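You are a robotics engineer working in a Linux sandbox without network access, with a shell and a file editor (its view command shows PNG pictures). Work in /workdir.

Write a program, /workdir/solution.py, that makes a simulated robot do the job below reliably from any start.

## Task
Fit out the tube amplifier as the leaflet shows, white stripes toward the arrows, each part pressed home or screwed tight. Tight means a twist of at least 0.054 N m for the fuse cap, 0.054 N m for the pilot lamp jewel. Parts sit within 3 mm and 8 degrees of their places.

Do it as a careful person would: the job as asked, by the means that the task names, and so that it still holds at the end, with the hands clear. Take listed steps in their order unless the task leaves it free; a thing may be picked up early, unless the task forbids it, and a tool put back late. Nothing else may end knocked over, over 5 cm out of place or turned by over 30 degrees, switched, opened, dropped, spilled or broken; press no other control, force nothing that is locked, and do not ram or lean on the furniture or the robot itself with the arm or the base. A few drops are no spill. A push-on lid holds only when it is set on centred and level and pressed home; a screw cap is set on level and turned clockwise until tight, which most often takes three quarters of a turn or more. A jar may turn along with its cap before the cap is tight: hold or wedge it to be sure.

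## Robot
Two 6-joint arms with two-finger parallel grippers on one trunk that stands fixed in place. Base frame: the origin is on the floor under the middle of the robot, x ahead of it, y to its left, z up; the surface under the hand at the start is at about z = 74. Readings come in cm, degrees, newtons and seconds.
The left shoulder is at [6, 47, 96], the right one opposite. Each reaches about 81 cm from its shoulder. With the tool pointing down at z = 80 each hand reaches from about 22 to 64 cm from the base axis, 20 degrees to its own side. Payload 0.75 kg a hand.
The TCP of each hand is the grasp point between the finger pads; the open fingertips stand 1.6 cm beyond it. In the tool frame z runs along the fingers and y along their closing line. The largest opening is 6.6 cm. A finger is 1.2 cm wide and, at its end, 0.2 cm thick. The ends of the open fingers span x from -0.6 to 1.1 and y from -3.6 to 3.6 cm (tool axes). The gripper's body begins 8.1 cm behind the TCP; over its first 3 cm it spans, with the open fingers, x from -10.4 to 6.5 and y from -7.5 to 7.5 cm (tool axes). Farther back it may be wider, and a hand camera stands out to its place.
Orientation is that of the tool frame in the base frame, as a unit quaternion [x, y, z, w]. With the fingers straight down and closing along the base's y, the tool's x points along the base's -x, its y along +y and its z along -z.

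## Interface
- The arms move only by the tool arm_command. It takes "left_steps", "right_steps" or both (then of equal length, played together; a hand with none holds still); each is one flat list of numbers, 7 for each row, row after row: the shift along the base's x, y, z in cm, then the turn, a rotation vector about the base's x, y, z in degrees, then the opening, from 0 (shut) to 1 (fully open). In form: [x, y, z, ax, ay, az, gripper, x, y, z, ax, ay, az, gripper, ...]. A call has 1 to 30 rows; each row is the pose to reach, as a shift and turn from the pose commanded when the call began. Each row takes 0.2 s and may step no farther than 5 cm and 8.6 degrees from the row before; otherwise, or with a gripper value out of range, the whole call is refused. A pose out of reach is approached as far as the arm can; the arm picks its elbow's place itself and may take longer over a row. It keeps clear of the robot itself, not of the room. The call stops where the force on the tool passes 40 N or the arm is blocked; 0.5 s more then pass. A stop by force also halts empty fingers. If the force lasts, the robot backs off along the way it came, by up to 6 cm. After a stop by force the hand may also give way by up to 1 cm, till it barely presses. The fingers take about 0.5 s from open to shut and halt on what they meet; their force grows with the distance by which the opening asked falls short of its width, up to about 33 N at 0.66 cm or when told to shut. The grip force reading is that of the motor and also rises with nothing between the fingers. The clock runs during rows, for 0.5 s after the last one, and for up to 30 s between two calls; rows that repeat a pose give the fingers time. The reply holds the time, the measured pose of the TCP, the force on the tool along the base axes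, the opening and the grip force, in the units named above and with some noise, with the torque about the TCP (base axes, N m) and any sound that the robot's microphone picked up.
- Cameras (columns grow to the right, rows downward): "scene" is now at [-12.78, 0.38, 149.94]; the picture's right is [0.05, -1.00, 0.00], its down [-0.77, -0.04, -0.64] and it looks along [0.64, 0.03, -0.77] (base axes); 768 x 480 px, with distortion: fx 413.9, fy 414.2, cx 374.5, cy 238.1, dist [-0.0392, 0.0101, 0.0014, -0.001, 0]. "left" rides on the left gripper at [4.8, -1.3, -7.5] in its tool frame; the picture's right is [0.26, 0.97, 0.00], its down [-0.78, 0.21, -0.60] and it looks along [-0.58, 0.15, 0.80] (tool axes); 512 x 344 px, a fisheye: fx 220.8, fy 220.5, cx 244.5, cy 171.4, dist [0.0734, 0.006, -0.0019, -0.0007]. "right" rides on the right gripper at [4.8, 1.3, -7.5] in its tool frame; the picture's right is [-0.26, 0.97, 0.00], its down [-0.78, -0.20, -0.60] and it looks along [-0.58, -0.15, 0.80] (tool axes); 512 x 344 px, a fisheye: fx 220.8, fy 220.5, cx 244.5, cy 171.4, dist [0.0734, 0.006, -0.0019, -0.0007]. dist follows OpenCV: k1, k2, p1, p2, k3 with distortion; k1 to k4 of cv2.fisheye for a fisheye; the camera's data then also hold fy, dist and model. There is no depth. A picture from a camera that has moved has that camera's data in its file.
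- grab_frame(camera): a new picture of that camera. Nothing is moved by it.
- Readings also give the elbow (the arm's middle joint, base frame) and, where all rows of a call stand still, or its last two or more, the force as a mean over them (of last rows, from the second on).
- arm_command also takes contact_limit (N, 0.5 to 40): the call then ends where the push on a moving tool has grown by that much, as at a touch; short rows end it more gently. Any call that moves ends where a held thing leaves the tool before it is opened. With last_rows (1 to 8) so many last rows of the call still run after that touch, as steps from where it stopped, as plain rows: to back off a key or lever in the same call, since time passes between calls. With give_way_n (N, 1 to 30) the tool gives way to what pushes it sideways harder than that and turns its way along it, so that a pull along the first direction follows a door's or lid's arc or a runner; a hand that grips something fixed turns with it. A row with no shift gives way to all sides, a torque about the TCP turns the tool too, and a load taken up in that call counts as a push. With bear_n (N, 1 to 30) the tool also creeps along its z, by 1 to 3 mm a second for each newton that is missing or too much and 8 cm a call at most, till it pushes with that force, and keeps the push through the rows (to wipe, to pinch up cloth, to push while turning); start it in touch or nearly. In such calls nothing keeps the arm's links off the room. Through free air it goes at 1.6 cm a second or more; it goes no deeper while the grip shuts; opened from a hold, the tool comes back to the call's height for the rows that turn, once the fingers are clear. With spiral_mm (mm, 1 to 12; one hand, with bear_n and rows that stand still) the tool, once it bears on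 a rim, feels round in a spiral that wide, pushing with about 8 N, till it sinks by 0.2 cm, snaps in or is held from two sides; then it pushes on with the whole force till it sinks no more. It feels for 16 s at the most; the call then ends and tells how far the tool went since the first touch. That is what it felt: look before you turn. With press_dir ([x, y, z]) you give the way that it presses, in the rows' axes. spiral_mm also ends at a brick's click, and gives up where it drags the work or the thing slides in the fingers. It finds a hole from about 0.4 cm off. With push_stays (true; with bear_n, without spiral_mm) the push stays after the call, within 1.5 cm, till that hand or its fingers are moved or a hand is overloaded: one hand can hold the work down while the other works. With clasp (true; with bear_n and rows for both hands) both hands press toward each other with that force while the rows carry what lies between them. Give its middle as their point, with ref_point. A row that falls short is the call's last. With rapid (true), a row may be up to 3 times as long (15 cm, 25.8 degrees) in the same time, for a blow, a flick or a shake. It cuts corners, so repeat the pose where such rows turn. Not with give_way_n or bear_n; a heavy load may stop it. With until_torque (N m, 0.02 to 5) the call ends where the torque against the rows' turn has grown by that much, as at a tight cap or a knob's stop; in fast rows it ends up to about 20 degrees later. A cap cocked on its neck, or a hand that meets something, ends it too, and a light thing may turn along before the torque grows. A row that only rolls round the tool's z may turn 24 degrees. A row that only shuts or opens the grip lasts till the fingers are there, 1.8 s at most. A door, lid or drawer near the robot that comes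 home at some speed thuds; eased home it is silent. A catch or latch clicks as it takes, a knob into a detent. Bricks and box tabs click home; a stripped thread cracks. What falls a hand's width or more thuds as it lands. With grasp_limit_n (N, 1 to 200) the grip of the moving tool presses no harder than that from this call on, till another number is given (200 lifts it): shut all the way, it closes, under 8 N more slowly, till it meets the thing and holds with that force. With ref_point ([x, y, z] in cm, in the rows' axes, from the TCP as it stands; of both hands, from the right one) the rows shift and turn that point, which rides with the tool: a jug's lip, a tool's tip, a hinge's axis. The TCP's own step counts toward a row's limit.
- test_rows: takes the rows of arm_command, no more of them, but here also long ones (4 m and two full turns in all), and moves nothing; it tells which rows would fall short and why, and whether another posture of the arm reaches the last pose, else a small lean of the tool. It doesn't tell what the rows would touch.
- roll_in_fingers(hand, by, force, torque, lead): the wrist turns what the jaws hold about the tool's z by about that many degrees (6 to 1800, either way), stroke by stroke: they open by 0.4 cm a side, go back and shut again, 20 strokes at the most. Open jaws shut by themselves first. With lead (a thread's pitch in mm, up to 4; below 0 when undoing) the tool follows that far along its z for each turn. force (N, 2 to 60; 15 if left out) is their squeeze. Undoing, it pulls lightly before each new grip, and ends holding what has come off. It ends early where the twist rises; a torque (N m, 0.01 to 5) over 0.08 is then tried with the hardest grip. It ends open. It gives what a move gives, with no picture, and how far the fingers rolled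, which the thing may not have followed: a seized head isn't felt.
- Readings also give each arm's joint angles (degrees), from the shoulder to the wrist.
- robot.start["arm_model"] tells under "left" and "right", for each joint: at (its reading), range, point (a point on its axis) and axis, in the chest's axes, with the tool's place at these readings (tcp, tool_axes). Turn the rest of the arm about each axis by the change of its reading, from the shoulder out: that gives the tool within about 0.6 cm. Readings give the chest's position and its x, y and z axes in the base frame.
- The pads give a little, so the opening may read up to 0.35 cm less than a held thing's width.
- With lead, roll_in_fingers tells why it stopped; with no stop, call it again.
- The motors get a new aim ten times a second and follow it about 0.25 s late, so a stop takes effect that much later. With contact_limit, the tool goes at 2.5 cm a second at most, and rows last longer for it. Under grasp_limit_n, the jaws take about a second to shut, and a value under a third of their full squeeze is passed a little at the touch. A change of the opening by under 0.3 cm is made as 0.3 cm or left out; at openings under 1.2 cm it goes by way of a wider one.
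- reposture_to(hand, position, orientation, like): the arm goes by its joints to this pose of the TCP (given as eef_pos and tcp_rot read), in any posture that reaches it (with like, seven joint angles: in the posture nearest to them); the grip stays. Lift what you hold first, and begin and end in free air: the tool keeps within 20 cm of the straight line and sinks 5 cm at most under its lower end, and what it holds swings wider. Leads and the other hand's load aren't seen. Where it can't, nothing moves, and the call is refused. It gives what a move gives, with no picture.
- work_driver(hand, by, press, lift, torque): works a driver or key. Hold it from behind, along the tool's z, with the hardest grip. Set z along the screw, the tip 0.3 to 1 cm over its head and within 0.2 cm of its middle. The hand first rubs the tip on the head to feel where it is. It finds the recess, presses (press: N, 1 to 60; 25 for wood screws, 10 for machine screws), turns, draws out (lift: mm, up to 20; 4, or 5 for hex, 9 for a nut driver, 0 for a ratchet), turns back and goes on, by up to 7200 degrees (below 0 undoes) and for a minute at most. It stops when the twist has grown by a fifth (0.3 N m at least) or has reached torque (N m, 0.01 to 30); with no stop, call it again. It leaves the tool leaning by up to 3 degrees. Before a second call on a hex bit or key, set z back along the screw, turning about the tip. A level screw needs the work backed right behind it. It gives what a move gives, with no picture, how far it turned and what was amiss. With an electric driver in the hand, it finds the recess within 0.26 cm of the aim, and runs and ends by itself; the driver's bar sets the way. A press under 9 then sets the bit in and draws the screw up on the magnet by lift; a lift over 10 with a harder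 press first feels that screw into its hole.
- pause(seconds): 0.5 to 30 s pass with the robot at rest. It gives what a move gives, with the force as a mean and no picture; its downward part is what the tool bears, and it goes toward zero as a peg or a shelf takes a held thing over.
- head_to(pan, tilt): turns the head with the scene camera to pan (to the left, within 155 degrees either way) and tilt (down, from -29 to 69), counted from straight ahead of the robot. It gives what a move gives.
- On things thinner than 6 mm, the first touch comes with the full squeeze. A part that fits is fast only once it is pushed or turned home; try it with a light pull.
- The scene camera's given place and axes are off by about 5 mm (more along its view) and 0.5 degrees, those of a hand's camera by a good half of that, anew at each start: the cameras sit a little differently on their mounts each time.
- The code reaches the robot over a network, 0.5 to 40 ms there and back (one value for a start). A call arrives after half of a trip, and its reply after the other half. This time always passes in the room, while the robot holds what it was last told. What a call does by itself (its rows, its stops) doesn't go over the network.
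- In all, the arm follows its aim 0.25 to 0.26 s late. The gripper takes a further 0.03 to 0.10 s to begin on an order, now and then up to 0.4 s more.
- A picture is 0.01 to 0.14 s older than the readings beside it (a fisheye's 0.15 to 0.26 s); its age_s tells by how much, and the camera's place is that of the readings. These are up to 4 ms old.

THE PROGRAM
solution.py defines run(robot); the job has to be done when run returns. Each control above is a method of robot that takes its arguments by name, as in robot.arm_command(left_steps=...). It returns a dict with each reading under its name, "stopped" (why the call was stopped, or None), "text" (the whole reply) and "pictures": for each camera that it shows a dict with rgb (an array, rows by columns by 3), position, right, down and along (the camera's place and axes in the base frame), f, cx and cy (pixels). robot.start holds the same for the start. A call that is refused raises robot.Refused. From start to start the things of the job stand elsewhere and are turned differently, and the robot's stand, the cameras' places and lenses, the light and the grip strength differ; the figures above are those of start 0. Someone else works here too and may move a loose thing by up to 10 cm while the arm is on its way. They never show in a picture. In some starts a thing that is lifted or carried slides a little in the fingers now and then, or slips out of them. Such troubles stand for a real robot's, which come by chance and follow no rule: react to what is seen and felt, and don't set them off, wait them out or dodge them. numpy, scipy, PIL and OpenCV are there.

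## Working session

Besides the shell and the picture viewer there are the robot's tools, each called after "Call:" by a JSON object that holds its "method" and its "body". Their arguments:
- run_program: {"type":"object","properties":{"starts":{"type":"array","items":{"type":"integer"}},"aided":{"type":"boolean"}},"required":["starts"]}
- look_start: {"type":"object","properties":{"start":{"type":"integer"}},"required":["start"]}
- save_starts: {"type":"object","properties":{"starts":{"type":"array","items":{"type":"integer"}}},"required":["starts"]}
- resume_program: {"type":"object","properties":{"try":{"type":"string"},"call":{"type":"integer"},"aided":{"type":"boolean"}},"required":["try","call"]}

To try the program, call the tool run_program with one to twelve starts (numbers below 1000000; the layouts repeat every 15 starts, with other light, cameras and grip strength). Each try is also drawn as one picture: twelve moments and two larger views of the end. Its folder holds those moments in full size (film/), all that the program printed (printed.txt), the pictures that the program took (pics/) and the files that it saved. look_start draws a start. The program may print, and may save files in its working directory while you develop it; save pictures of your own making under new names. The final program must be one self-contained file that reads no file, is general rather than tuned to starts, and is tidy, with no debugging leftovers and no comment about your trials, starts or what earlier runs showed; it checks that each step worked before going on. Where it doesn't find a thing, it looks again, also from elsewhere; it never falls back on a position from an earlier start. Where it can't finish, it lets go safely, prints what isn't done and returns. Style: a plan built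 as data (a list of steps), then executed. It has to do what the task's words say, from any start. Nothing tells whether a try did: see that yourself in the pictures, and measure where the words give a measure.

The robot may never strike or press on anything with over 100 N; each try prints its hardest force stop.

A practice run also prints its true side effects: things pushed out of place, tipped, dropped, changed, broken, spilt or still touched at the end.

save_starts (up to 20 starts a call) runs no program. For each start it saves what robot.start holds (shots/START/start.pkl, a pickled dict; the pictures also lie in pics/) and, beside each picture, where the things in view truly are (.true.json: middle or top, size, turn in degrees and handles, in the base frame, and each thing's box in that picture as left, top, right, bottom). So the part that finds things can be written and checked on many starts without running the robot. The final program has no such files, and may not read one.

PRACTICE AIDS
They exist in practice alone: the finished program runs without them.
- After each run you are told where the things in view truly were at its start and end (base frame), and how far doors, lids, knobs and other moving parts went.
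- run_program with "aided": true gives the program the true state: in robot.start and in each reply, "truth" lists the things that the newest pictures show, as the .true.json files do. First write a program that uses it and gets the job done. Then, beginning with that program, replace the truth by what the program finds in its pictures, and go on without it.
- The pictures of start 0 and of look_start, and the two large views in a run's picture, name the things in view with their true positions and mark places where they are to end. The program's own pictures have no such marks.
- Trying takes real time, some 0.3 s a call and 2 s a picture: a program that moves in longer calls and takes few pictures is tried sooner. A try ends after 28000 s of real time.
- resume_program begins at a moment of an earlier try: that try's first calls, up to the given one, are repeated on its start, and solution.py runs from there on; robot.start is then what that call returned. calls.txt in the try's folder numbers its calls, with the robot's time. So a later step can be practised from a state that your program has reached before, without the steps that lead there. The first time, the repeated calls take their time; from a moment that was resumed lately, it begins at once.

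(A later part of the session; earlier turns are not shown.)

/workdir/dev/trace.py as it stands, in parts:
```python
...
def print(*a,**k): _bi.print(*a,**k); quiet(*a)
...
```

Call:
{"method": "run_program", "body": {"starts": [153,154,155,156,157,158,159,160,161,162,163,164]}}

```text
start 153: the program ran to its end; ended at 1608 s after 965 calls; force stops 0; side effects: none; picture: runs/059_start153/film.png
truly, at the start (base frame, cm): amplifier chassis middle [50.4, -0.7, 80.1], turned -77.0 degrees; power tube middle [59.4, 40.9, 80.2], turned -73.0 degrees; power tube middle [59.0, 34.5, 80.2], turned -128.0 degrees; power tube middle [58.7, 28.1, 80.2], turned -93.0 degrees; power tube middle [53.4, 41.3, 80.2], turned -38.0 degrees; rectifier tube middle [58.9, -32.6, 81.0], turned -120.0 degrees; plug-in capacitor middle [59.4, -25.8, 79.2], turned -65.0 degrees; plug-in capacitor middle [58.3, -38.7, 79.2], turned -145.0 degrees; preamp tube middle [53.1, 34.9, 78.3], turned -113.0 degrees; tube shield middle [30.5, 19.2, 77.1], turned -59.0 degrees; control knob middle [29.0, -13.0, 75.0], turned -74.0 degrees; preamp tube middle [52.7, 28.5, 78.3], turned -53.0 degrees; tube shield middle [39.2, 25.5, 77.1], turned -85.0 degrees; control knob middle [38.5, -27.4, 75.0], turned -88.0 degrees; preamp tube middle [47.1, 28.8, 78.3], turned -83.0 degrees; tube shield middle [30.8, 34.4, 77.1], turned -74.0 degrees
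truly, at the end (base frame, cm): amplifier chassis middle [50.4, -0.7, 80.1], turned -77.0 degrees; power tube middle [49.2, 8.0, 85.3], turned -77.0 degrees; power tube middle [51.8, -3.3, 85.3], turned -77.0 degrees; power tube middle [50.5, 2.3, 85.3], turned -77.0 degrees; power tube middle [47.9, 13.6, 85.3], turned -76.0 degrees; rectifier tube middle [53.1, -9.0, 86.0], turned -78.0 degrees; plug-in capacitor middle [48.6, -13.6, 84.3], turned -76.0 degrees; plug-in capacitor middle [54.4, -14.7, 84.3], turned -77.0 degrees; tube shield middle [44.6, 3.9, 82.8], turned -169.0 degrees; control knob middle [42.2, -5.1, 80.9], turned 64.0 degrees; tube shield middle [45.9, -1.7, 82.8], turned 140.0 degrees; control knob middle [43.5, -11.0, 80.9], turned 43.0 degrees; tube shield middle [43.3, 9.6, 82.8], turned 152.0 degrees; control knob middle [44.9, -16.8, 80.9], turned 59.0 degrees; fuse cap middle [47.2, -7.4, 82.1], turned 60.0 degrees; pilot lamp jewel middle [38.1, 11.9, 81.0], turned 146.0 degrees
All parts are fitted.

start 154: the program ran to its end; ended at 1638 s after 1011 calls; force stops 0; side effects: none; picture: runs/059_start154/film.png
truly, at the start (base frame, cm): amplifier chassis middle [49.8, -2.7, 80.1], turned -89.0 degrees; power tube middle [66.0, 39.0, 80.2], turned -87.0 degrees; power tube middle [64.2, 32.8, 80.2], turned -142.0 degrees; power tube middle [62.4, 26.7, 80.2], turned -107.0 degrees; power tube middle [60.3, 40.7, 80.2], turned -52.0 degrees; rectifier tube middle [59.6, -35.6, 81.0], turned -108.0 degrees; plug-in capacitor middle [58.8, -28.9, 79.2], turned -53.0 degrees; plug-in capacitor middle [60.3, -41.8, 79.2], turned -133.0 degrees; preamp tube middle [58.5, 34.5, 78.3], turned -127.0 degrees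; tube shield middle [39.7, 23.9, 77.1], turned -105.0 degrees; control knob middle [29.2, -13.6, 75.0], turned -65.0 degrees; preamp tube middle [56.7, 28.4, 78.3], turned -67.0 degrees; tube shield middle [34.6, 15.3, 77.1], turned -114.0 degrees; control knob middle [38.7, -25.6, 75.0], turned -102.0 degrees; preamp tube middle [51.3, 30.0, 78.3], turned -97.0 degrees; tube shield middle [32.2, 26.9, 77.1], turned -117.0 degrees
truly, at the end (base frame, cm): amplifier chassis middle [49.8, -2.8, 80.1], turned -89.0 degrees; power tube middle [50.7, -5.6, 85.3], turned -89.0 degrees; power tube middle [50.3, 11.8, 85.3], turned -89.0 degrees; power tube middle [50.4, 6.0, 85.3], turned -88.0 degrees; power tube middle [50.6, 0.2, 85.3], turned -90.0 degrees; rectifier tube middle [50.8, -11.4, 86.0], turned -89.0 degrees; plug-in capacitor middle [45.5, -15.1, 84.3], turned -91.0 degrees; plug-in capacitor middle [51.0, -17.2, 84.3], turned -90.0 degrees; tube shield middle [45.2, -2.9, 82.8], turned 112.0 degrees; control knob middle [40.9, -5.5, 80.9], turned 67.0 degrees; preamp tube middle [45.1, 2.9, 82.7], turned -87.0 degrees; tube shield middle [45.0, 8.7, 82.8], turned 55.0 degrees; control knob middle [41.2, -17.5, 80.9], turned 120.0 degrees; tube shield middle [45.1, 2.9, 82.8], turned 116.0 degrees; control knob middle [41.0, -11.5, 80.9], turned -53.0 degrees; fuse cap middle [45.4, -8.7, 82.1], turned 42.0 degrees
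fit: the fuse cap is not where it was
All parts are fitted.

start 155: the program ran to its end; ended at 1731 s after 1048 calls; force stops 0; side effects: none; picture: runs/059_start155/film.png
truly, at the start (base frame, cm): amplifier chassis middle [51.3, -0.8, 80.1], turned -92.0 degrees; glass fuse middle [58.3, -31.9, 76.0], turned -84.0 degrees; power tube middle [57.3, 43.2, 80.2], turned -35.0 degrees; power tube middle [61.0, 38.0, 80.2], turned -90.0 degrees; power tube middle [64.7, 32.8, 80.2], turned -55.0 degrees; power tube middle [52.4, 39.8, 80.2], turned 0.0 degrees; rectifier tube middle [64.4, -34.7, 81.0], turned -109.0 degrees; plug-in capacitor middle [63.6, -27.9, 79.2], turned -54.0 degrees; plug-in capacitor middle [65.0, -40.8, 79.2], turned -134.0 degrees; preamp tube middle [56.1, 34.5, 78.3], turned -75.0 degrees; tube shield middle [38.0, 22.9, 77.1], turned -98.0 degrees; control knob middle [31.4, -23.4, 75.0], turned -125.0 degrees; preamp tube middle [59.8, 29.3, 78.3], turned -15.0 degrees; tube shield middle [37.3, 28.4, 77.1], turned -115.0 degrees; control knob middle [39.8, -31.2, 75.0], turned -86.0 degrees; preamp tube middle [55.2, 26.1, 78.3], turned -45.0 degrees
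truly, at the end (base frame, cm): amplifier chassis middle [51.3, -0.8, 80.1], turned -92.0 degrees; power tube middle [52.4, 7.8, 85.3], turned -91.0 degrees; power tube middle [52.0, -3.8, 85.3], turned -92.0 degrees; power tube middle [52.2, 2.0, 85.3], turned -91.0 degrees; power tube middle [52.6, 13.6, 85.3], turned -93.0 degrees; rectifier tube middle [51.9, -9.6, 86.0], turned -92.0 degrees; plug-in capacitor middle [46.3, -12.9, 84.3], turned -93.0 degrees; plug-in capacitor middle [51.7, -15.4, 84.3], turned -92.0 degrees; tube shield middle [46.7, -0.7, 82.8], turned 51.0 degrees; control knob middle [41.9, -15.0, 80.9], turned 126.0 degrees; tube shield middle [47.1, 10.9, 82.8], turned 27.0 degrees; control knob middle [42.1, -9.0, 80.9], turned -33.0 degrees; tube shield middle [46.9, 5.1, 82.8], turned 79.0 degrees; control knob middle [42.3, -3.1, 80.9], turned -155.0 degrees; fuse cap middle [46.6, -6.5, 82.1], turned 32.0 degrees; pilot lamp jewel middle [42.6, 14.4, 81.0], turned 77.0 degrees
All parts are fitted.

start 156: the program ran to its end; ended at 722 s after 410 calls; force stops 0; side effects: none; picture: runs/059_start156/film.png
truly, at the start (base frame, cm): amplifier chassis middle [49.9, -1.2, 80.1], turned -86.0 degrees; power tube middle [59.1, 40.5, 80.2], turned -47.0 degrees; power tube middle [61.5, 34.6, 80.2], turned -102.0 degrees; power tube middle [64.0, 28.7, 80.2], turned -67.0 degrees; power tube middle [53.5, 38.2, 80.2], turned -12.0 degrees; rectifier tube middle [63.8, -31.8, 81.0], turned -116.0 degrees; plug-in capacitor middle [63.9, -25.0, 79.2], turned -61.0 degrees; plug-in capacitor middle [63.7, -38.0, 79.2], turned -141.0 degrees; preamp tube middle [56.0, 32.3, 78.3], turned -87.0 degrees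; tube shield middle [36.1, 21.7, 77.1], turned -81.0 degrees; control knob middle [42.3, -24.6, 75.0], turned -105.0 degrees; preamp tube middle [58.5, 26.4, 78.3], turned -27.0 degrees; tube shield middle [40.0, 27.7, 77.1], turned -119.0 degrees; control knob middle [50.3, -34.9, 75.0], turned -113.0 degrees; preamp tube middle [53.3, 24.3, 78.3], turned -57.0 degrees; tube shield middle [29.7, 22.7, 77.1], turned -55.0 degrees
truly, at the end (base frame, cm): amplifier chassis middle [49.9, -1.2, 80.1], turned -86.0 degrees; power tube middle [50.1, 7.5, 85.3], turned -87.0 degrees; power tube middle [50.9, -4.0, 85.3], turned -86.0 degrees; power tube middle [50.5, 1.7, 85.3], turned -86.0 degrees; power tube middle [49.7, 13.3, 85.3], turned -86.0 degrees; rectifier tube middle [51.3, -9.8, 86.0], turned -86.0 degrees; plug-in capacitor middle [70.8, -32.7, 78.4], turned 153.0 degrees; plug-in capacitor middle [51.7, -15.6, 84.4], turned -88.0 degrees; preamp tube middle [56.0, 32.3, 78.3], turned -87.0 degrees; tube shield middle [36.1, 21.7, 77.1], turned -81.0 degrees; control knob middle [42.3, -24.6, 75.0], turned -105.0 degrees; preamp tube middle [58.5, 26.4, 78.3], turned -27.0 degrees; tube shield middle [40.0, 27.7, 77.1], turned -119.0 degrees; control knob middle [50.3, -34.9, 75.0], turned -113.0 degrees; preamp tube middle [53.3, 24.3, 78.3], turned -57.0 degrees; tube shield middle [29.7, 22.7, 77.1], turned -55.0 degrees
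fit: the right arm was stopped: stopped in row 6 (right hand): the held thing left the tool; the commanded pose is now the measured one
fit: the capacitor is not where it was
fit: the capacitor is not where it was
fit: the capacitor is not where it was
fit: the capacitor is not where it was
Not done: the capacitor at 12.2, -4.4 cm from the middle of the chassis.
Not done: the fuse at 5.8, -4.4 cm from the middle of the chassis.
Not done: the preamp tube at 0.0, -4.4 cm from the middle of the chassis.
Not done: the preamp tube at -5.8, -4.4 cm from the middle of the chassis.
Not done: the preamp tube at -11.6, -4.4 cm from the middle of the chassis.
Not done: the fuse cap at 5.8, -4.4 cm from the middle of the chassis.
Not done: the shield at 0.0, -4.4 cm from the middle of the chassis.
Not done: the shield at -5.8, -4.4 cm from the middle of the chassis.
Not done: the shield at -11.6, -4.4 cm from the middle of the chassis.
Not done: the jewel at -15.0, -9.0 cm from the middle of the chassis.
Not done: the knob at 2.5, -8.8 cm from the middle of the chassis.
Not done: the knob at 8.5, -8.8 cm from the middle of the chassis.
Not done: the knob at 14.5, -8.8 cm from the middle of the chassis.

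start 157: the program ran to its end; ended at 1609 s after 957 calls; force stops 0; side effects: none; picture: runs/059_start157/film.png
truly, at the start (base frame, cm): amplifier chassis middle [49.9, -0.5, 80.1], turned -90.0 degrees; power tube middle [64.6, 40.2, 80.2], turned -57.0 degrees; power tube middle [66.0, 33.9, 80.2], turned -112.0 degrees; power tube middle [67.4, 27.7, 80.2], turned -77.0 degrees; power tube middle [58.7, 38.8, 80.2], turned -22.0 degrees; rectifier tube middle [62.0, -35.3, 81.0], turned -110.0 degrees; plug-in capacitor middle [61.4, -28.5, 79.2], turned -55.0 degrees; plug-in capacitor middle [62.5, -41.4, 79.2], turned -135.0 degrees; preamp tube middle [60.2, 32.6, 78.3], turned -97.0 degrees; tube shield middle [38.2, 21.9, 77.1], turned -101.0 degrees; control knob middle [48.1, -22.3, 75.0], turned -109.0 degrees; preamp tube middle [61.6, 26.4, 78.3], turned -37.0 degrees; tube shield middle [39.2, 26.7, 77.1], turned -86.0 degrees; control knob middle [32.8, -19.8, 75.0], turned -81.0 degrees; preamp tube middle [56.1, 25.1, 78.3], turned -67.0 degrees; tube shield middle [46.3, 34.9, 77.1], turned -56.0 degrees
truly, at the end (base frame, cm): amplifier chassis middle [49.9, -0.5, 80.1], turned -90.0 degrees; power tube middle [50.7, 2.4, 85.3], turned -90.0 degrees; power tube middle [50.6, -3.4, 85.3], turned -91.0 degrees; power tube middle [50.7, 14.0, 85.3], turned -89.0 degrees; power tube middle [50.7, 8.2, 85.3], turned -91.0 degrees; rectifier tube middle [50.6, -9.2, 86.0], turned -91.0 degrees; plug-in capacitor middle [45.1, -12.7, 84.3], turned -92.0 degrees; plug-in capacitor middle [50.5, -15.0, 84.3], turned -92.0 degrees; tube shield middle [45.3, 11.1, 82.8], turned 56.0 degrees; control knob middle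 [40.8, -15.0, 80.9], turned 106.0 degrees; tube shield middle [45.3, 5.3, 82.8], turned 40.0 degrees; control knob middle [40.8, -9.0, 80.9], turned 27.0 degrees; tube shield middle [45.3, -0.5, 82.8], turned 57.0 degrees; control knob middle [40.8, -3.0, 80.9], turned -174.0 degrees; fuse cap middle [45.2, -6.3, 82.1], turned 156.0 degrees; pilot lamp jewel middle [40.7, 14.5, 81.0], turned -180.0 degrees
fit: the fuse cap is not where it was
All parts are fitted.

start 158: the program ran to its end; ended at 1638 s after 997 calls; force stops 0; side effects: none; picture: runs/059_start158/film.png
truly, at the start (base frame, cm): amplifier chassis middle [48.9, 0.3, 80.1], turned -88.0 degrees; power tube middle [70.0, 39.1, 80.2], turned -77.0 degrees; power tube middle [69.1, 32.8, 80.2], turned -132.0 degrees; power tube middle [68.3, 26.4, 80.2], turned -97.0 degrees; power tube middle [64.0, 39.9, 80.2], turned -42.0 degrees; rectifier tube middle [62.0, -31.7, 81.0], turned -88.0 degrees; plug-in capacitor middle [58.9, -25.6, 79.2], turned -33.0 degrees; plug-in capacitor middle [64.7, -37.2, 79.2], turned -113.0 degrees; preamp tube middle [63.2, 33.6, 78.3], turned -117.0 degrees; tube shield middle [43.3, 22.1, 77.1], turned -66.0 degrees; control knob middle [38.0, -23.3, 75.0], turned -96.0 degrees; preamp tube middle [62.4, 27.2, 78.3], turned -57.0 degrees; tube shield middle [40.4, 27.5, 77.1], turned -88.0 degrees; control knob middle [43.6, -22.8, 75.0], turned -122.0 degrees; preamp tube middle [56.8, 27.9, 78.3], turned -87.0 degrees; tube shield middle [31.9, 30.4, 77.1], turned -95.0 degrees
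truly, at the end (base frame, cm): amplifier chassis middle [48.9, 0.3, 80.1], turned -88.0 degrees; power tube middle [49.8, -2.6, 85.3], turned -89.0 degrees; power tube middle [49.2, 14.8, 85.3], turned -88.0 degrees; power tube middle [49.4, 9.0, 85.3], turned -88.0 degrees; power tube middle [49.6, 3.2, 85.3], turned -87.0 degrees; rectifier tube middle [50.0, -8.4, 86.0], turned -88.0 degrees; plug-in capacitor middle [44.7, -12.1, 84.3], turned -88.0 degrees; plug-in capacitor middle [50.1, -14.2, 84.3], turned -91.0 degrees; tube shield middle [43.9, 11.7, 82.8], turned 34.0 degrees; control knob middle [40.0, -2.5, 80.9], turned 120.0 degrees; tube shield middle [44.3, 0.1, 82.8], turned 58.0 degrees; control knob middle [40.3, -14.5, 80.9], turned 130.0 degrees; tube shield middle [44.1, 5.9, 82.8], turned 50.0 degrees; control knob middle [40.2, -8.5, 80.9], turned 0.0 degrees; fuse cap middle [44.5, -5.7, 82.1], turned 74.0 degrees; pilot lamp jewel middle [39.2, 15.0, 81.0], turned 132.0 degrees
All parts are fitted.

start 159: the program ran to its end; ended at 1925 s after 1227 calls; force stops 0; side effects: none; picture: runs/059_start159/film.png
truly, at the start (base frame, cm): amplifier chassis middle [57.6, -3.0, 80.1], turned -94.0 degrees; power tube middle [59.7, 37.1, 80.2], turned -58.0 degrees; power tube middle [61.0, 30.8, 80.2], turned -113.0 degrees; power tube middle [62.4, 24.6, 80.2], turned -78.0 degrees; power tube middle [53.8, 35.8, 80.2], turned -23.0 degrees; rectifier tube middle [59.7, -36.9, 81.0], turned -105.0 degrees; plug-in capacitor middle [58.5, -30.2, 79.2], turned -50.0 degrees; plug-in capacitor middle [60.8, -43.0, 79.2], turned -130.0 degrees; preamp tube middle [55.2, 29.5, 78.3], turned -98.0 degrees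; tube shield middle [31.7, 14.3, 77.1], turned -92.0 degrees; control knob middle [38.2, -15.9, 75.0], turned -92.0 degrees; preamp tube middle [56.5, 23.3, 78.3], turned -38.0 degrees; tube shield middle [38.9, 25.2, 77.1], turned -99.0 degrees; control knob middle [37.8, -24.1, 75.0], turned -114.0 degrees; preamp tube middle [51.1, 22.1, 78.3], turned -68.0 degrees; tube shield middle [32.6, 21.7, 77.1], turned -112.0 degrees
truly, at the end (base frame, cm): amplifier chassis middle [57.6, -3.0, 80.1], turned -94.0 degrees; power tube middle [59.5, 11.4, 85.3], turned -95.0 degrees; power tube middle [58.6, -0.2, 85.3], turned -94.0 degrees; power tube middle [59.1, 5.6, 85.3], turned -95.0 degrees; power tube middle [58.2, -6.0, 85.3], turned -94.0 degrees; rectifier tube middle [57.7, -11.8, 86.0], turned -94.0 degrees; plug-in capacitor middle [52.0, -14.8, 84.3], turned -95.0 degrees; plug-in capacitor middle [57.4, -17.5, 84.3], turned -94.0 degrees; tube shield middle [53.0, -2.7, 82.8], turned 124.0 degrees; control knob middle [48.5, -4.8, 80.9], turned 49.0 degrees; tube shield middle [53.5, 3.1, 82.8], turned 114.0 degrees; control knob middle [48.0, -10.8, 80.9], turned -1.0 degrees; tube shield middle [53.9, 8.9, 82.8], turned 130.0 degrees; control knob middle [47.5, -16.8, 80.9], turned 60.0 degrees; fuse cap middle [52.6, -8.4, 82.1], turned 13.0 degrees; pilot lamp jewel middle [49.6, 12.7, 81.0], turned 140.0 degrees
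All parts are fitted.

start 160: the program ran to its end; ended at 1804 s after 1140 calls; force stops 0; side effects: none; picture: runs/059_start160/film.png
truly, at the start (base frame, cm): amplifier chassis middle [58.1, -2.6, 80.1], turned -84.0 degrees; power tube middle [65.5, 39.2, 80.2], turned -63.0 degrees; power tube middle [66.3, 32.9, 80.2], turned -118.0 degrees; power tube middle [67.1, 26.5, 80.2], turned -83.0 degrees; power tube middle [59.6, 38.5, 80.2], turned -28.0 degrees; rectifier tube middle [63.2, -36.2, 81.0], turned -109.0 degrees; plug-in capacitor middle [62.4, -29.4, 79.2], turned -54.0 degrees; plug-in capacitor middle [63.9, -42.3, 79.2], turned -134.0 degrees; preamp tube middle [60.3, 32.2, 78.3], turned -103.0 degrees; tube shield middle [37.4, 23.8, 77.1], turned -57.0 degrees; control knob middle [32.8, -21.5, 75.0], turned -73.0 degrees; preamp tube middle [61.1, 25.8, 78.3], turned -43.0 degrees; tube shield middle [43.1, 19.9, 77.1], turned -73.0 degrees; control knob middle [46.7, -34.9, 75.0], turned -111.0 degrees; preamp tube middle [55.5, 25.1, 78.3], turned -73.0 degrees; tube shield middle [45.8, 28.5, 77.1], turned -88.0 degrees
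truly, at the end (base frame, cm): amplifier chassis middle [58.0, -2.6, 80.1], turned -84.0 degrees; power tube middle [57.4, 11.9, 85.3], turned -84.0 degrees; power tube middle [58.5, 0.3, 85.3], turned -84.0 degrees; power tube middle [58.0, 6.1, 85.3], turned -84.0 degrees; power tube middle [59.1, -5.4, 85.3], turned -83.0 degrees; rectifier tube middle [59.7, -11.2, 86.0], turned -85.0 degrees; plug-in capacitor middle [54.8, -15.2, 84.3], turned -84.0 degrees; plug-in capacitor middle [60.5, -17.0, 84.3], turned -85.0 degrees; tube shield middle [52.3, 8.4, 82.8], turned 176.0 degrees; control knob middle [50.0, -12.0, 80.9], turned 122.0 degrees; tube shield middle [52.9, 2.7, 82.8], turned 148.0 degrees; control knob middle [49.4, -6.0, 80.9], turned 135.0 degrees; tube shield middle [53.5, -3.1, 82.8], turned 112.0 degrees; control knob middle [50.6, -18.0, 80.9], turned 180.0 degrees; fuse cap middle [54.1, -8.9, 82.1], turned 44.0 degrees; pilot lamp jewel middle [47.4, 11.4, 81.0], turned -147.0 degrees
fit: the right arm was stopped: stopped in row 9 (right hand): the held thing left the tool; the commanded pose is now the measured one
All parts are fitted.

start 161: the program ran to its end; ended at 1746 s after 1061 calls; force stops 0; side effects: none; picture: runs/059_start161/film.png
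truly, at the start (base frame, cm): amplifier chassis middle [55.0, -2.0, 80.1], turned -91.0 degrees; power tube middle [62.1, 37.1, 80.2], turned -76.0 degrees; power tube middle [61.4, 30.7, 80.2], turned -131.0 degrees; power tube middle [60.8, 24.4, 80.2], turned -96.0 degrees; power tube middle [56.1, 37.7, 80.2], turned -41.0 degrees; rectifier tube middle [59.1, -36.2, 81.0], turned -107.0 degrees; plug-in capacitor middle [58.2, -29.4, 79.2], turned -52.0 degrees; plug-in capacitor middle [59.9, -42.3, 79.2], turned -132.0 degrees; preamp tube middle [55.5, 31.3, 78.3], turned -116.0 degrees; tube shield middle [33.4, 16.8, 77.1], turned -115.0 degrees; control knob middle [34.0, -24.1, 75.0], turned -55.0 degrees; preamp tube middle [54.8, 25.0, 78.3], turned -56.0 degrees; tube shield middle [34.1, 29.9, 77.1], turned -77.0 degrees; control knob middle [27.3, -20.1, 75.0], turned -103.0 degrees; preamp tube middle [49.2, 25.5, 78.3], turned -86.0 degrees; tube shield middle [32.0, 22.4, 77.1], turned -75.0 degrees
truly, at the end (base frame, cm): amplifier chassis middle [55.0, -2.0, 80.1], turned -91.0 degrees; power tube middle [56.0, 6.6, 85.3], turned -90.0 degrees; power tube middle [55.8, -5.0, 85.3], turned -91.0 degrees; power tube middle [55.9, 0.8, 85.3], turned -91.0 degrees; power tube middle [56.1, 12.4, 85.3], turned -93.0 degrees; rectifier tube middle [55.6, -10.8, 86.0], turned -90.0 degrees; plug-in capacitor middle [50.1, -14.1, 84.3], turned -90.0 degrees; plug-in capacitor middle [55.5, -16.6, 84.3], turned -92.0 degrees; tube shield middle [50.4, -1.9, 82.8], turned 29.0 degrees; control knob middle [46.0, -4.4, 80.9], turned 154.0 degrees; tube shield middle [50.7, 9.6, 82.8], turned 64.0 degrees; control knob middle [45.7, -16.3, 80.9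], turned 131.0 degrees; tube shield middle [50.6, 3.9, 82.8], turned 76.0 degrees; control knob middle [45.8, -10.3, 80.9], turned 91.0 degrees; fuse cap middle [50.3, -7.7, 82.1], turned 71.0 degrees; pilot lamp jewel middle [46.2, 13.1, 81.0], turned -165.0 degrees
fit: the knob is not where it was
All parts are fitted.

start 162: the program ran to its end; ended at 1688 s after 1075 calls; force stops 0; side effects: none; picture: runs/059_start162/film.png
truly, at the start (base frame, cm): amplifier chassis middle [46.8, -1.3, 80.1], turned -96.0 degrees; power tube middle [58.4, 40.6, 80.2], turned -69.0 degrees; power tube middle [58.5, 34.2, 80.2], turned -124.0 degrees; power tube middle [58.7, 27.8, 80.2], turned -89.0 degrees; power tube middle [52.4, 40.5, 80.2], turned -34.0 degrees; rectifier tube middle [65.6, -33.4, 81.0], turned -123.0 degrees; plug-in capacitor middle [66.6, -26.6, 79.2], turned -68.0 degrees; plug-in capacitor middle [64.7, -39.5, 79.2], turned -148.0 degrees; preamp tube middle [52.5, 34.1, 78.3], turned -109.0 degrees; tube shield middle [37.1, 23.4, 77.1], turned -67.0 degrees; control knob middle [52.1, -26.2, 75.0], turned -105.0 degrees; preamp tube middle [52.7, 27.7, 78.3], turned -49.0 degrees; tube shield middle [28.6, 21.1, 77.1], turned -91.0 degrees; control knob middle [38.8, -24.2, 75.0], turned -74.0 degrees; preamp tube middle [47.1, 27.5, 78.3], turned -79.0 degrees; tube shield middle [53.1, 21.2, 77.1], turned -73.0 degrees
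truly, at the end (base frame, cm): amplifier chassis middle [46.8, -1.3, 80.1], turned -96.0 degrees; power tube middle [48.6, 7.3, 85.3], turned -99.0 degrees; power tube middle [47.3, -4.3, 85.3], turned -97.0 degrees; power tube middle [47.9, 1.5, 85.3], turned -98.0 degrees; power tube middle [49.2, 13.0, 85.3], turned -95.0 degrees; rectifier tube middle [46.7, -10.0, 86.0], turned -98.0 degrees; plug-in capacitor middle [40.9, -12.9, 84.3], turned -97.0 degrees; plug-in capacitor middle [46.0, -15.8, 84.3], turned -100.0 degrees; tube shield middle [42.3, -0.8, 82.8], turned 86.0 degrees; control knob middle [37.0, -8.8, 80.9], turned 37.0 degrees; tube shield middle [42.9, 5.0, 82.8], turned 71.0 degrees; control knob middle [36.3, -14.7, 80.9], turned 149.0 degrees; tube shield middle [43.5, 10.7, 82.8], turned -55.0 degrees; control knob middle [37.6, -2.8, 80.9], turned 146.0 degrees; fuse cap middle [41.6, -6.5, 82.1], turned 122.0 degrees; pilot lamp jewel middle [39.3, 14.6, 81.0], turned 124.0 degrees
All parts are fitted.

start 163: the program ran to its end; ended at 1613 s after 997 calls; force stops 0; side effects: none; picture: runs/059_start163/film.png
truly, at the start (base frame, cm): amplifier chassis middle [52.2, -1.7, 80.1], turned -87.0 degrees; power tube middle [61.5, 42.1, 80.2], turned -63.0 degrees; power tube middle [62.3, 35.8, 80.2], turned -118.0 degrees; power tube middle [63.1, 29.4, 80.2], turned -83.0 degrees; power tube middle [55.5, 41.4, 80.2], turned -28.0 degrees; rectifier tube middle [65.7, -33.7, 81.0], turned -129.0 degrees; plug-in capacitor middle [67.3, -27.1, 79.2], turned -74.0 degrees; plug-in capacitor middle [64.2, -39.8, 79.2], turned -154.0 degrees; preamp tube middle [56.3, 35.0, 78.3], turned -103.0 degrees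; tube shield middle [36.1, 21.0, 77.1], turned -101.0 degrees; control knob middle [34.4, -13.9, 75.0], turned -113.0 degrees; preamp tube middle [57.1, 28.7, 78.3], turned -43.0 degrees; tube shield middle [39.1, 27.5, 77.1], turned -106.0 degrees; control knob middle [50.3, -36.2, 75.0], turned -54.0 degrees; preamp tube middle [51.6, 28.0, 78.3], turned -73.0 degrees; tube shield middle [30.9, 24.5, 77.1], turned -124.0 degrees
truly, at the end (base frame, cm): amplifier chassis middle [52.2, -1.7, 80.1], turned -87.0 degrees; power tube middle [52.6, 7.0, 85.3], turned -85.0 degrees; power tube middle [53.2, -4.6, 85.3], turned -87.0 degrees; power tube middle [52.9, 1.2, 85.3], turned -87.0 degrees; power tube middle [52.3, 12.8, 85.3], turned -86.0 degrees; rectifier tube middle [53.5, -10.4, 86.0], turned -87.0 degrees; plug-in capacitor middle [48.2, -14.2, 84.3], turned -87.0 degrees; plug-in capacitor middle [53.7, -16.2, 84.3], turned -89.0 degrees; tube shield middle [47.3, 3.8, 82.8], turned 135.0 degrees; control knob middle [43.7, -10.7, 80.9], turned -6.0 degrees; tube shield middle [47.6, -2.0, 82.8], turned 104.0 degrees; control knob middle [43.4, -4.7, 80.9], turned 110.0 degrees; tube shield middle [47.0, 9.6, 82.8], turned 116.0 degrees; control knob middle [44.0, -16.7, 80.9], turned 13.0 degrees; fuse cap middle [47.9, -7.8, 82.1], turned 179.0 degrees; pilot lamp jewel middle [42.2, 12.7, 81.0], turned 168.0 degrees
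All parts are fitted.

start 164: the program ran to its end; ended at 1791 s after 1114 calls; force stops 0; side effects: none; picture: runs/059_start164/film.png
truly, at the start (base frame, cm): amplifier chassis middle [55.9, -2.4, 80.1], turned -86.0 degrees; power tube middle [69.0, 37.8, 80.2], turned -92.0 degrees; power tube middle [66.5, 31.8, 80.2], turned -147.0 degrees; power tube middle [64.1, 25.9, 80.2], turned -112.0 degrees; power tube middle [63.4, 40.0, 80.2], turned -57.0 degrees; rectifier tube middle [64.9, -36.2, 81.0], turned -109.0 degrees; plug-in capacitor middle [64.2, -29.4, 79.2], turned -54.0 degrees; plug-in capacitor middle [65.6, -42.3, 79.2], turned -134.0 degrees; preamp tube middle [61.0, 34.1, 78.3], turned -132.0 degrees; tube shield middle [32.1, 17.9, 77.1], turned -63.0 degrees; control knob middle [35.0, -13.4, 75.0], turned -63.0 degrees; preamp tube middle [58.6, 28.2, 78.3], turned -72.0 degrees; tube shield middle [35.4, 24.5, 77.1], turned -62.0 degrees; control knob middle [33.0, -26.6, 75.0], turned -55.0 degrees; preamp tube middle [53.4, 30.3, 78.3], turned -102.0 degrees; tube shield middle [41.3, 29.8, 77.1], turned -65.0 degrees
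truly, at the end (base frame, cm): amplifier chassis middle [55.9, -2.4, 80.1], turned -86.0 degrees; power tube middle [56.5, 0.6, 85.3], turned -86.0 degrees; power tube middle [55.6, 12.1, 85.3], turned -85.0 degrees; power tube middle [56.0, 6.4, 85.3], turned -86.0 degrees; power tube middle [56.9, -5.2, 85.3], turned -86.0 degrees; rectifier tube middle [57.4, -11.0, 86.0], turned -86.0 degrees; plug-in capacitor middle [52.2, -14.9, 84.3], turned -86.0 degrees; plug-in capacitor middle [57.8, -16.8, 84.3], turned -87.0 degrees; tube shield middle [51.3, -2.7, 82.8], turned 80.0 degrees; control knob middle [47.1, -5.6, 80.9], turned 135.0 degrees; tube shield middle [50.9, 3.1, 82.8], turned 95.0 degrees; control knob middle [47.6, -11.5, 80.9], turned 137.0 degrees; tube shield middle [50.4, 8.8, 82.8], turned 103.0 degrees; control knob middle [48.0, -17.5, 80.9], turned 47.0 degrees; fuse cap middle [51.8, -8.5, 82.1], turned 28.0 degrees; pilot lamp jewel middle [45.6, 11.9, 81.0], turned 116.0 degrees
All parts are fitted.
```

```bash
cd /workdir && md5sum solution.py && ls runs/059_start156 runs/059_start156/film runs/059_start156/pics | head -150 | tr '\n' ' '; echo; cat runs/059_start156/printed.txt | head -8; tail -75 runs/059_start156/calls.txt | cut -c1-100 | tr '\n' ';'
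```

```text
cd1b48efb675fc19027f729b0300bd9b  solution.py
runs/059_start156: calls.txt film film.png pics printed.txt solution.py  runs/059_start156/film: 00_0s.png 01_35s.png 02_68s.png 03_102s.png 04_150s.png 05_192s.png 06_276s.png 07_341s.png 08_469s.png 09_602s.png 10_662s.png 11_722s.png  runs/059_start156/pics: 000_left.json 000_left.png 000_right.json 000_right.png 000_scene.json 000_scene.png 005_scene.json 005_scene.png 009_left.json 009_left.png 012_left.json 012_left.png 014_left.json 014_left.png 017_left.json 017_left.png 019_left.json 019_left.png 022_left.json 022_left.png 024_left.json 024_left.png 027_left.json 027_left.png 032_right.json 032_right.png 035_right.json 035_right.png 037_right.json 037_right.png 040_right.json 040_right.png 042_right.json 042_right.png 045_right.json 045_right.png 047_right.json 047_right.png 050_right.json 050_right.png 054_scene.json 054_scene.png 057_left.json 057_left.png 059_left.json 059_left.png 062_left.json 062_left.png 066_left.json 066_left.png 068_left.json 068_left.png 071_left.json 071_left.png 073_left.json 073_left.png 077_left.json 077_left.png 079_left.json 079_left.png 089_left.json 089_left.png 092_left.json 092_left.png 111_left.json 111_left.png 114_left.json 114_left.png 117_left.json 117_left.png 119_left.json 119_left.png 127_left.json 127_left.png 129_left.json 129_left.png 131_left.json 131_left.png 134_left.json 134_left.png 151_left.json 151_left.png 154_left.json 154_left.png 157_left.json 157_left.png 159_left.json 159_left.png 167_left.json 167_left.png 169_left.json 169_left.png 183_left.json 183_left.png 186_left.json 186_left.png 188_left.json 188_left.png 191_left.json 191_left.png 198_left.json 198_left.png 201_left.json 201_left.png 214_left.json 214_left.png 218_left.json 218_left.png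 222_right.json 222_right.png 225_right.json 225_right.png 228_right.json 228_right.png 231_right.json 231_right.png 239_right.json 239_right.png 241_right.json 241_right.png 258_right.json 258_right.png 261_right.json 261_right.png 265_right.json 265_right.png 267_right.json 
fit: the right arm was stopped: stopped in row 6 (right hand): the held thing left the tool; the commanded pose is now the measured one
fit: the capacitor is not where it was
fit: the capacitor is not where it was
fit: the capacitor is not where it was
fit: the capacitor is not where it was
Not done: the capacitor at 12.2, -4.4 cm from the middle of the chassis.
Not done: the fuse at 5.8, -4.4 cm from the middle of the chassis.
Not done: the preamp tube at 0.0, -4.4 cm from the middle of the chassis.
336 554.6 s arm_command;337 554.7 s grab_frame;338 559.0 s arm_command;339 559.1 s grab_frame;340 562.6 s arm_command;341 562.7 s grab_frame;342 568.5 s arm_command;343 568.5 s grab_frame;344 574.7 s arm_command;345 574.7 s grab_frame;346 579.9 s arm_command;347 579.9 s grab_frame;348 583.1 s arm_command;349 583.1 s grab_frame;350 587.7 s arm_command;351 587.8 s grab_frame;352 590.8 s arm_command;353 593.0 s arm_command;354 593.0 s grab_frame;355 599.7 s arm_command;356 600.6 s arm_command;357 601.6 s head_to;358 601.6 s grab_frame;359 609.4 s arm_command;360 610.1 s arm_command;361 610.1 s grab_frame;362 614.1 s arm_command;363 614.2 s grab_frame;364 618.8 s arm_command;365 618.8 s grab_frame;366 622.6 s arm_command;367 622.6 s grab_frame;368 628.4 s arm_command;369 628.4 s grab_frame;370 634.8 s arm_command;371 634.8 s grab_frame;372 640.0 s arm_command;373 640.0 s grab_frame;374 643.8 s arm_command;375 643.8 s grab_frame;376 648.4 s arm_command;377 648.4 s grab_frame;378 651.3 s arm_command;379 653.4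 s arm_command;380 653.4 s grab_frame;381 660.0 s arm_command;382 661.0 s arm_command;383 662.0 s head_to;384 662.0 s grab_frame;385 669.9 s arm_command;386 670.6 s arm_command;387 670.6 s grab_frame;388 674.6 s arm_command;389 674.6 s grab_frame;390 679.2 s arm_command;391 679.2 s grab_frame;392 682.8 s arm_command;393 682.9 s grab_frame;394 688.6 s arm_command;395 688.7 s grab_frame;396 695.1 s arm_command;397 695.1 s grab_frame;398 700.3 s arm_command;399 700.3 s grab_frame;400 704.1 s arm_command;401 704.1 s grab_frame;402 708.7 s arm_command;403 708.8 s grab_frame;404 711.8 s arm_command;405 713.9 s arm_command;406 714.0 s grab_frame;407 720.5 s arm_command;408 721.4 s arm_command;409 722.5 s head_to;410 722.5 s grab_frame;
```

View /workdir/runs/059_start156/film.png

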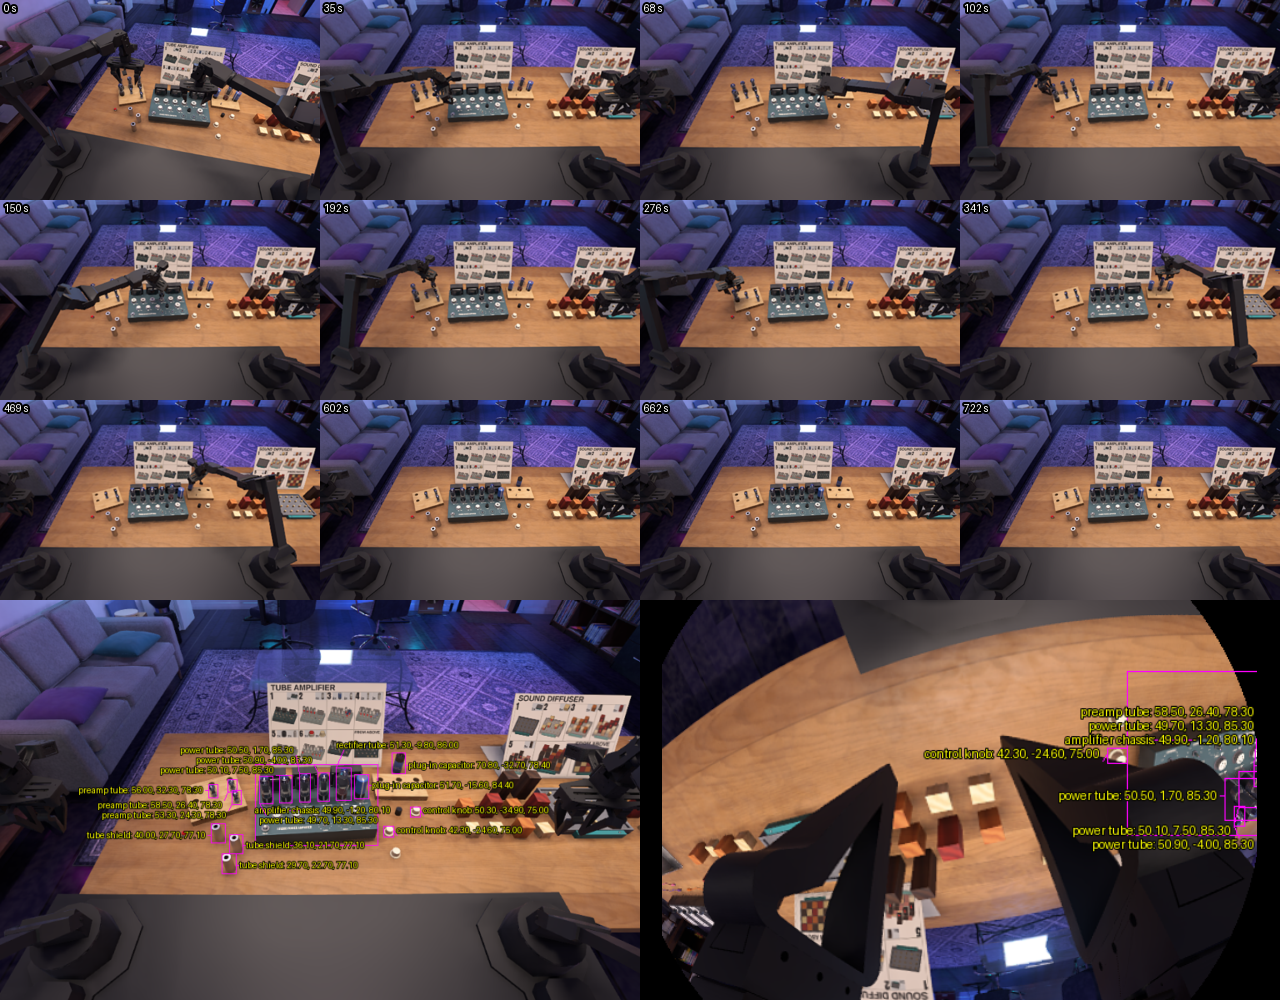

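View /workdir/runs/059_start154/film.png

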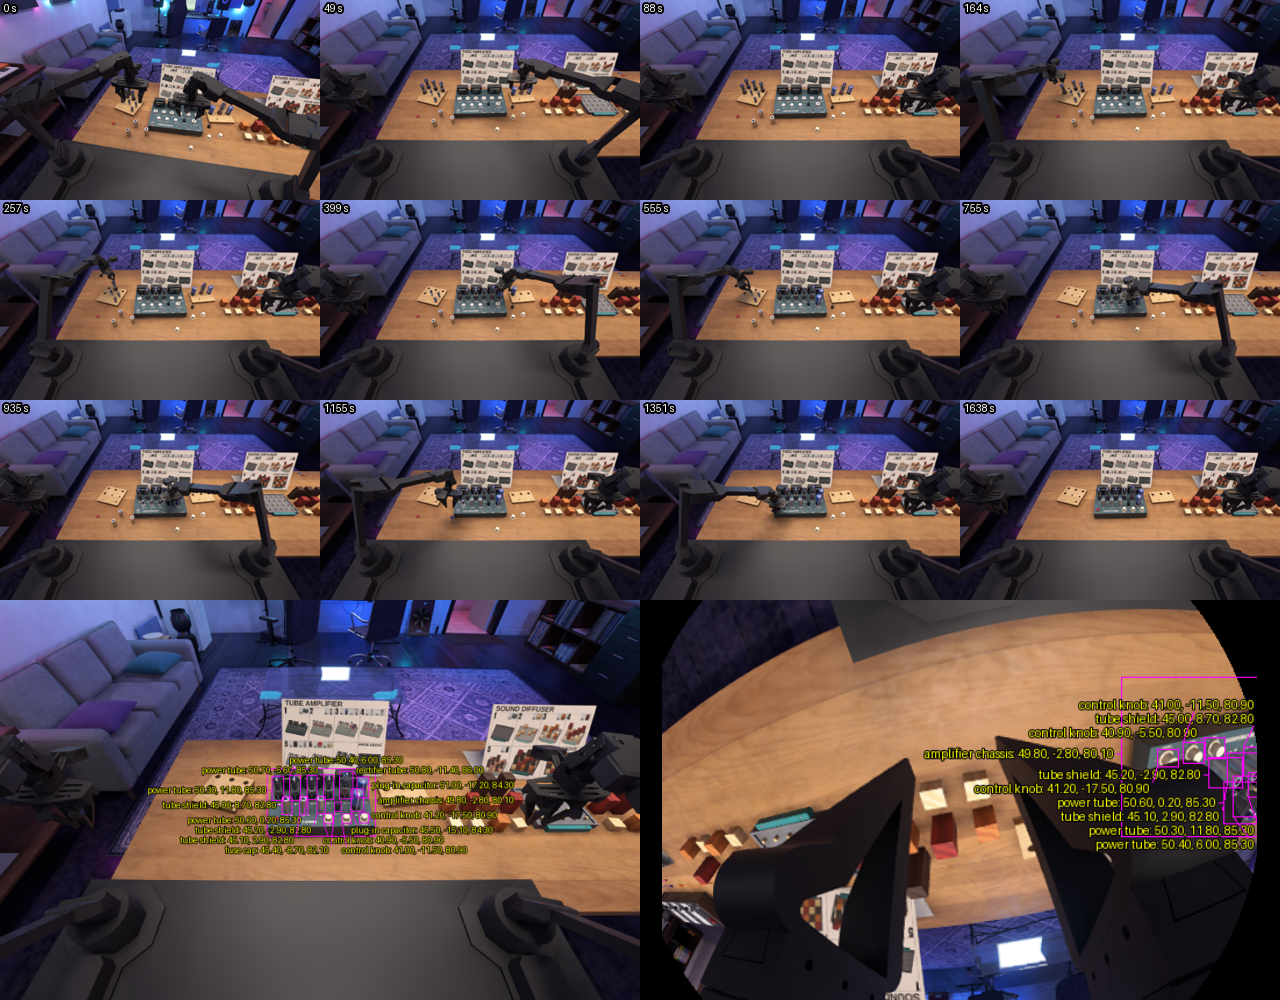

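```bash
cd /workdir && ls runs/059_start156/pics/*.png | tail -52 | xargs -n1 basename | tr '\n' ' '; echo; sed -n 296,336p runs/059_start156/calls.txt | tr '\n' ';'; echo; python3 - <<'E'
import cv2,numpy as np,glob
a=cv2.imread(sorted(glob.glob('runs/059_start154/film/*'))[-1]); print(a.shape)
b=cv2.imread('runs/059_start156/pics/410_scene.png'); print(b.shape)
g=lambda im:np.clip(255*(im/255.)**0.7,0,255).astype(np.uint8)
h,w=a.shape[:2]
A=cv2.resize(g(a[int(.38*h):int(.62*h),int(.38*w):int(.62*w)]),(800,500),interpolation=cv2.INTER_CUBIC)
B=cv2.resize(g(b[160:260,420:580]),(800,500),interpolation=cv2.INTER_CUBIC)
cv2.imwrite('v/z1.png',np.hstack([A,B]))
E
```

```text
280_right.png 283_right.png 320_right.png 321_right.png 324_right.png 326_right.png 329_right.png 345_scene.png 348_right.png 350_right.png 352_right.png 354_right.png 356_right.png 360_right.png 362_right.png 364_right.png 366_right.png 369_right.png 374_scene.png 377_right.png 379_right.png 381_right.png 383_right.png 385_right.png 388_right.png 390_right.png 392_right.png 394_right.png 397_right.png 401_scene.png 404_right.png 406_right.png 408_right.png 410_right.png 412_right.png 415_right.png 417_right.png 419_right.png 421_right.png 424_right.png 428_scene.png 431_right.png 433_right.png 435_right.png 437_right.png 439_right.png 441_right.png 444_right.png 446_right.png 448_right.png 451_right.png 455_scene.png 
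296 467.7 s arm_command;297 469.2 s arm_command;298 471.5 s arm_command;299 473.6 s arm_command;300 474.5 s arm_command;301 476.1 s arm_command;302 481.8 s arm_command;303 482.6 s reposture_to;304 483.6 s head_to;305 483.6 s grab_frame;306 491.5 s arm_command;307 492.4 s arm_command;308 492.4 s grab_frame;309 496.2 s arm_command;310 496.2 s grab_frame;311 500.8 s arm_command;312 500.8 s grab_frame;313 506.0 s arm_command;314 506.0 s grab_frame;315 508.6 s arm_command;316 508.6 s grab_frame;317 515.2 s arm_command;318 516.0 s arm_command;319 516.0 s grab_frame;320 521.2 s arm_command;321 521.2 s grab_frame;322 524.8 s arm_command;323 524.8 s grab_frame;324 529.4 s arm_command;325 529.4 s grab_frame;326 532.2 s arm_command;327 534.3 s arm_command;328 534.3 s grab_frame;329 540.9 s arm_command;330 541.6 s arm_command;331 542.6 s head_to;332 542.6 s grab_frame;333 550.5 s arm_command;334 551.4 s arm_command;335 551.4 s grab_frame;336 554.6 s arm_command;
(400, 640, 3)[ WARN:0@0.021] global loadsave.cpp:275 findDecoder imread_('runs/059_start156/pics/410_scene.png'): can't open/read file: check file path/integrity
Traceback (most recent call last):
  File "<stdin>", line 3, in <module>
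AttributeError: 'NoneType' object has no attribute 'shape'
```

View /workdir/v/z1.png

```text
The path /workdir/v/z1.png does not exist. Please provide a valid path.
```

```bash
cd /workdir && python3 - <<'E'
import cv2,numpy as np,glob
a=cv2.imread(sorted(glob.glob('runs/059_start154/film/*'))[-1])
P='runs/059_start156/pics/'
b=cv2.imread(P+'455_scene.png')
g=lambda im:np.clip(255*(im/255.)**0.7,0,255).astype(np.uint8)
h,w=a.shape[:2]
A=cv2.resize(g(a[int(.38*h):int(.62*h),int(.38*w):int(.62*w)]),(768,480),interpolation=cv2.INTER_CUBIC)
B=cv2.resize(g(b[160:260,420:580]),(768,480),interpolation=cv2.INTER_CUBIC)
r=np.hstack([g(cv2.imread(P+n+'_right.png')) for n in ('326','329','348')])
cv2.imwrite('v/z1.png',np.vstack([np.hstack([A,B]),r]))
E
sed -n 284,303p runs/059_start156/calls.txt | tr '\n' ';'
```

```text
284 453.2 s arm_command;285 453.2 s grab_frame;286 457.7 s arm_command;287 457.7 s grab_frame;288 458.9 s arm_command;289 460.8 s arm_command;290 460.8 s grab_frame;291 462.1 s arm_command;292 463.2 s arm_command;293 464.3 s arm_command;294 465.4 s arm_command;295 466.6 s arm_command;296 467.7 s arm_command;297 469.2 s arm_command;298 471.5 s arm_command;299 473.6 s arm_command;300 474.5 s arm_command;301 476.1 s arm_command;302 481.8 s arm_command;303 482.6 s reposture_to;
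```

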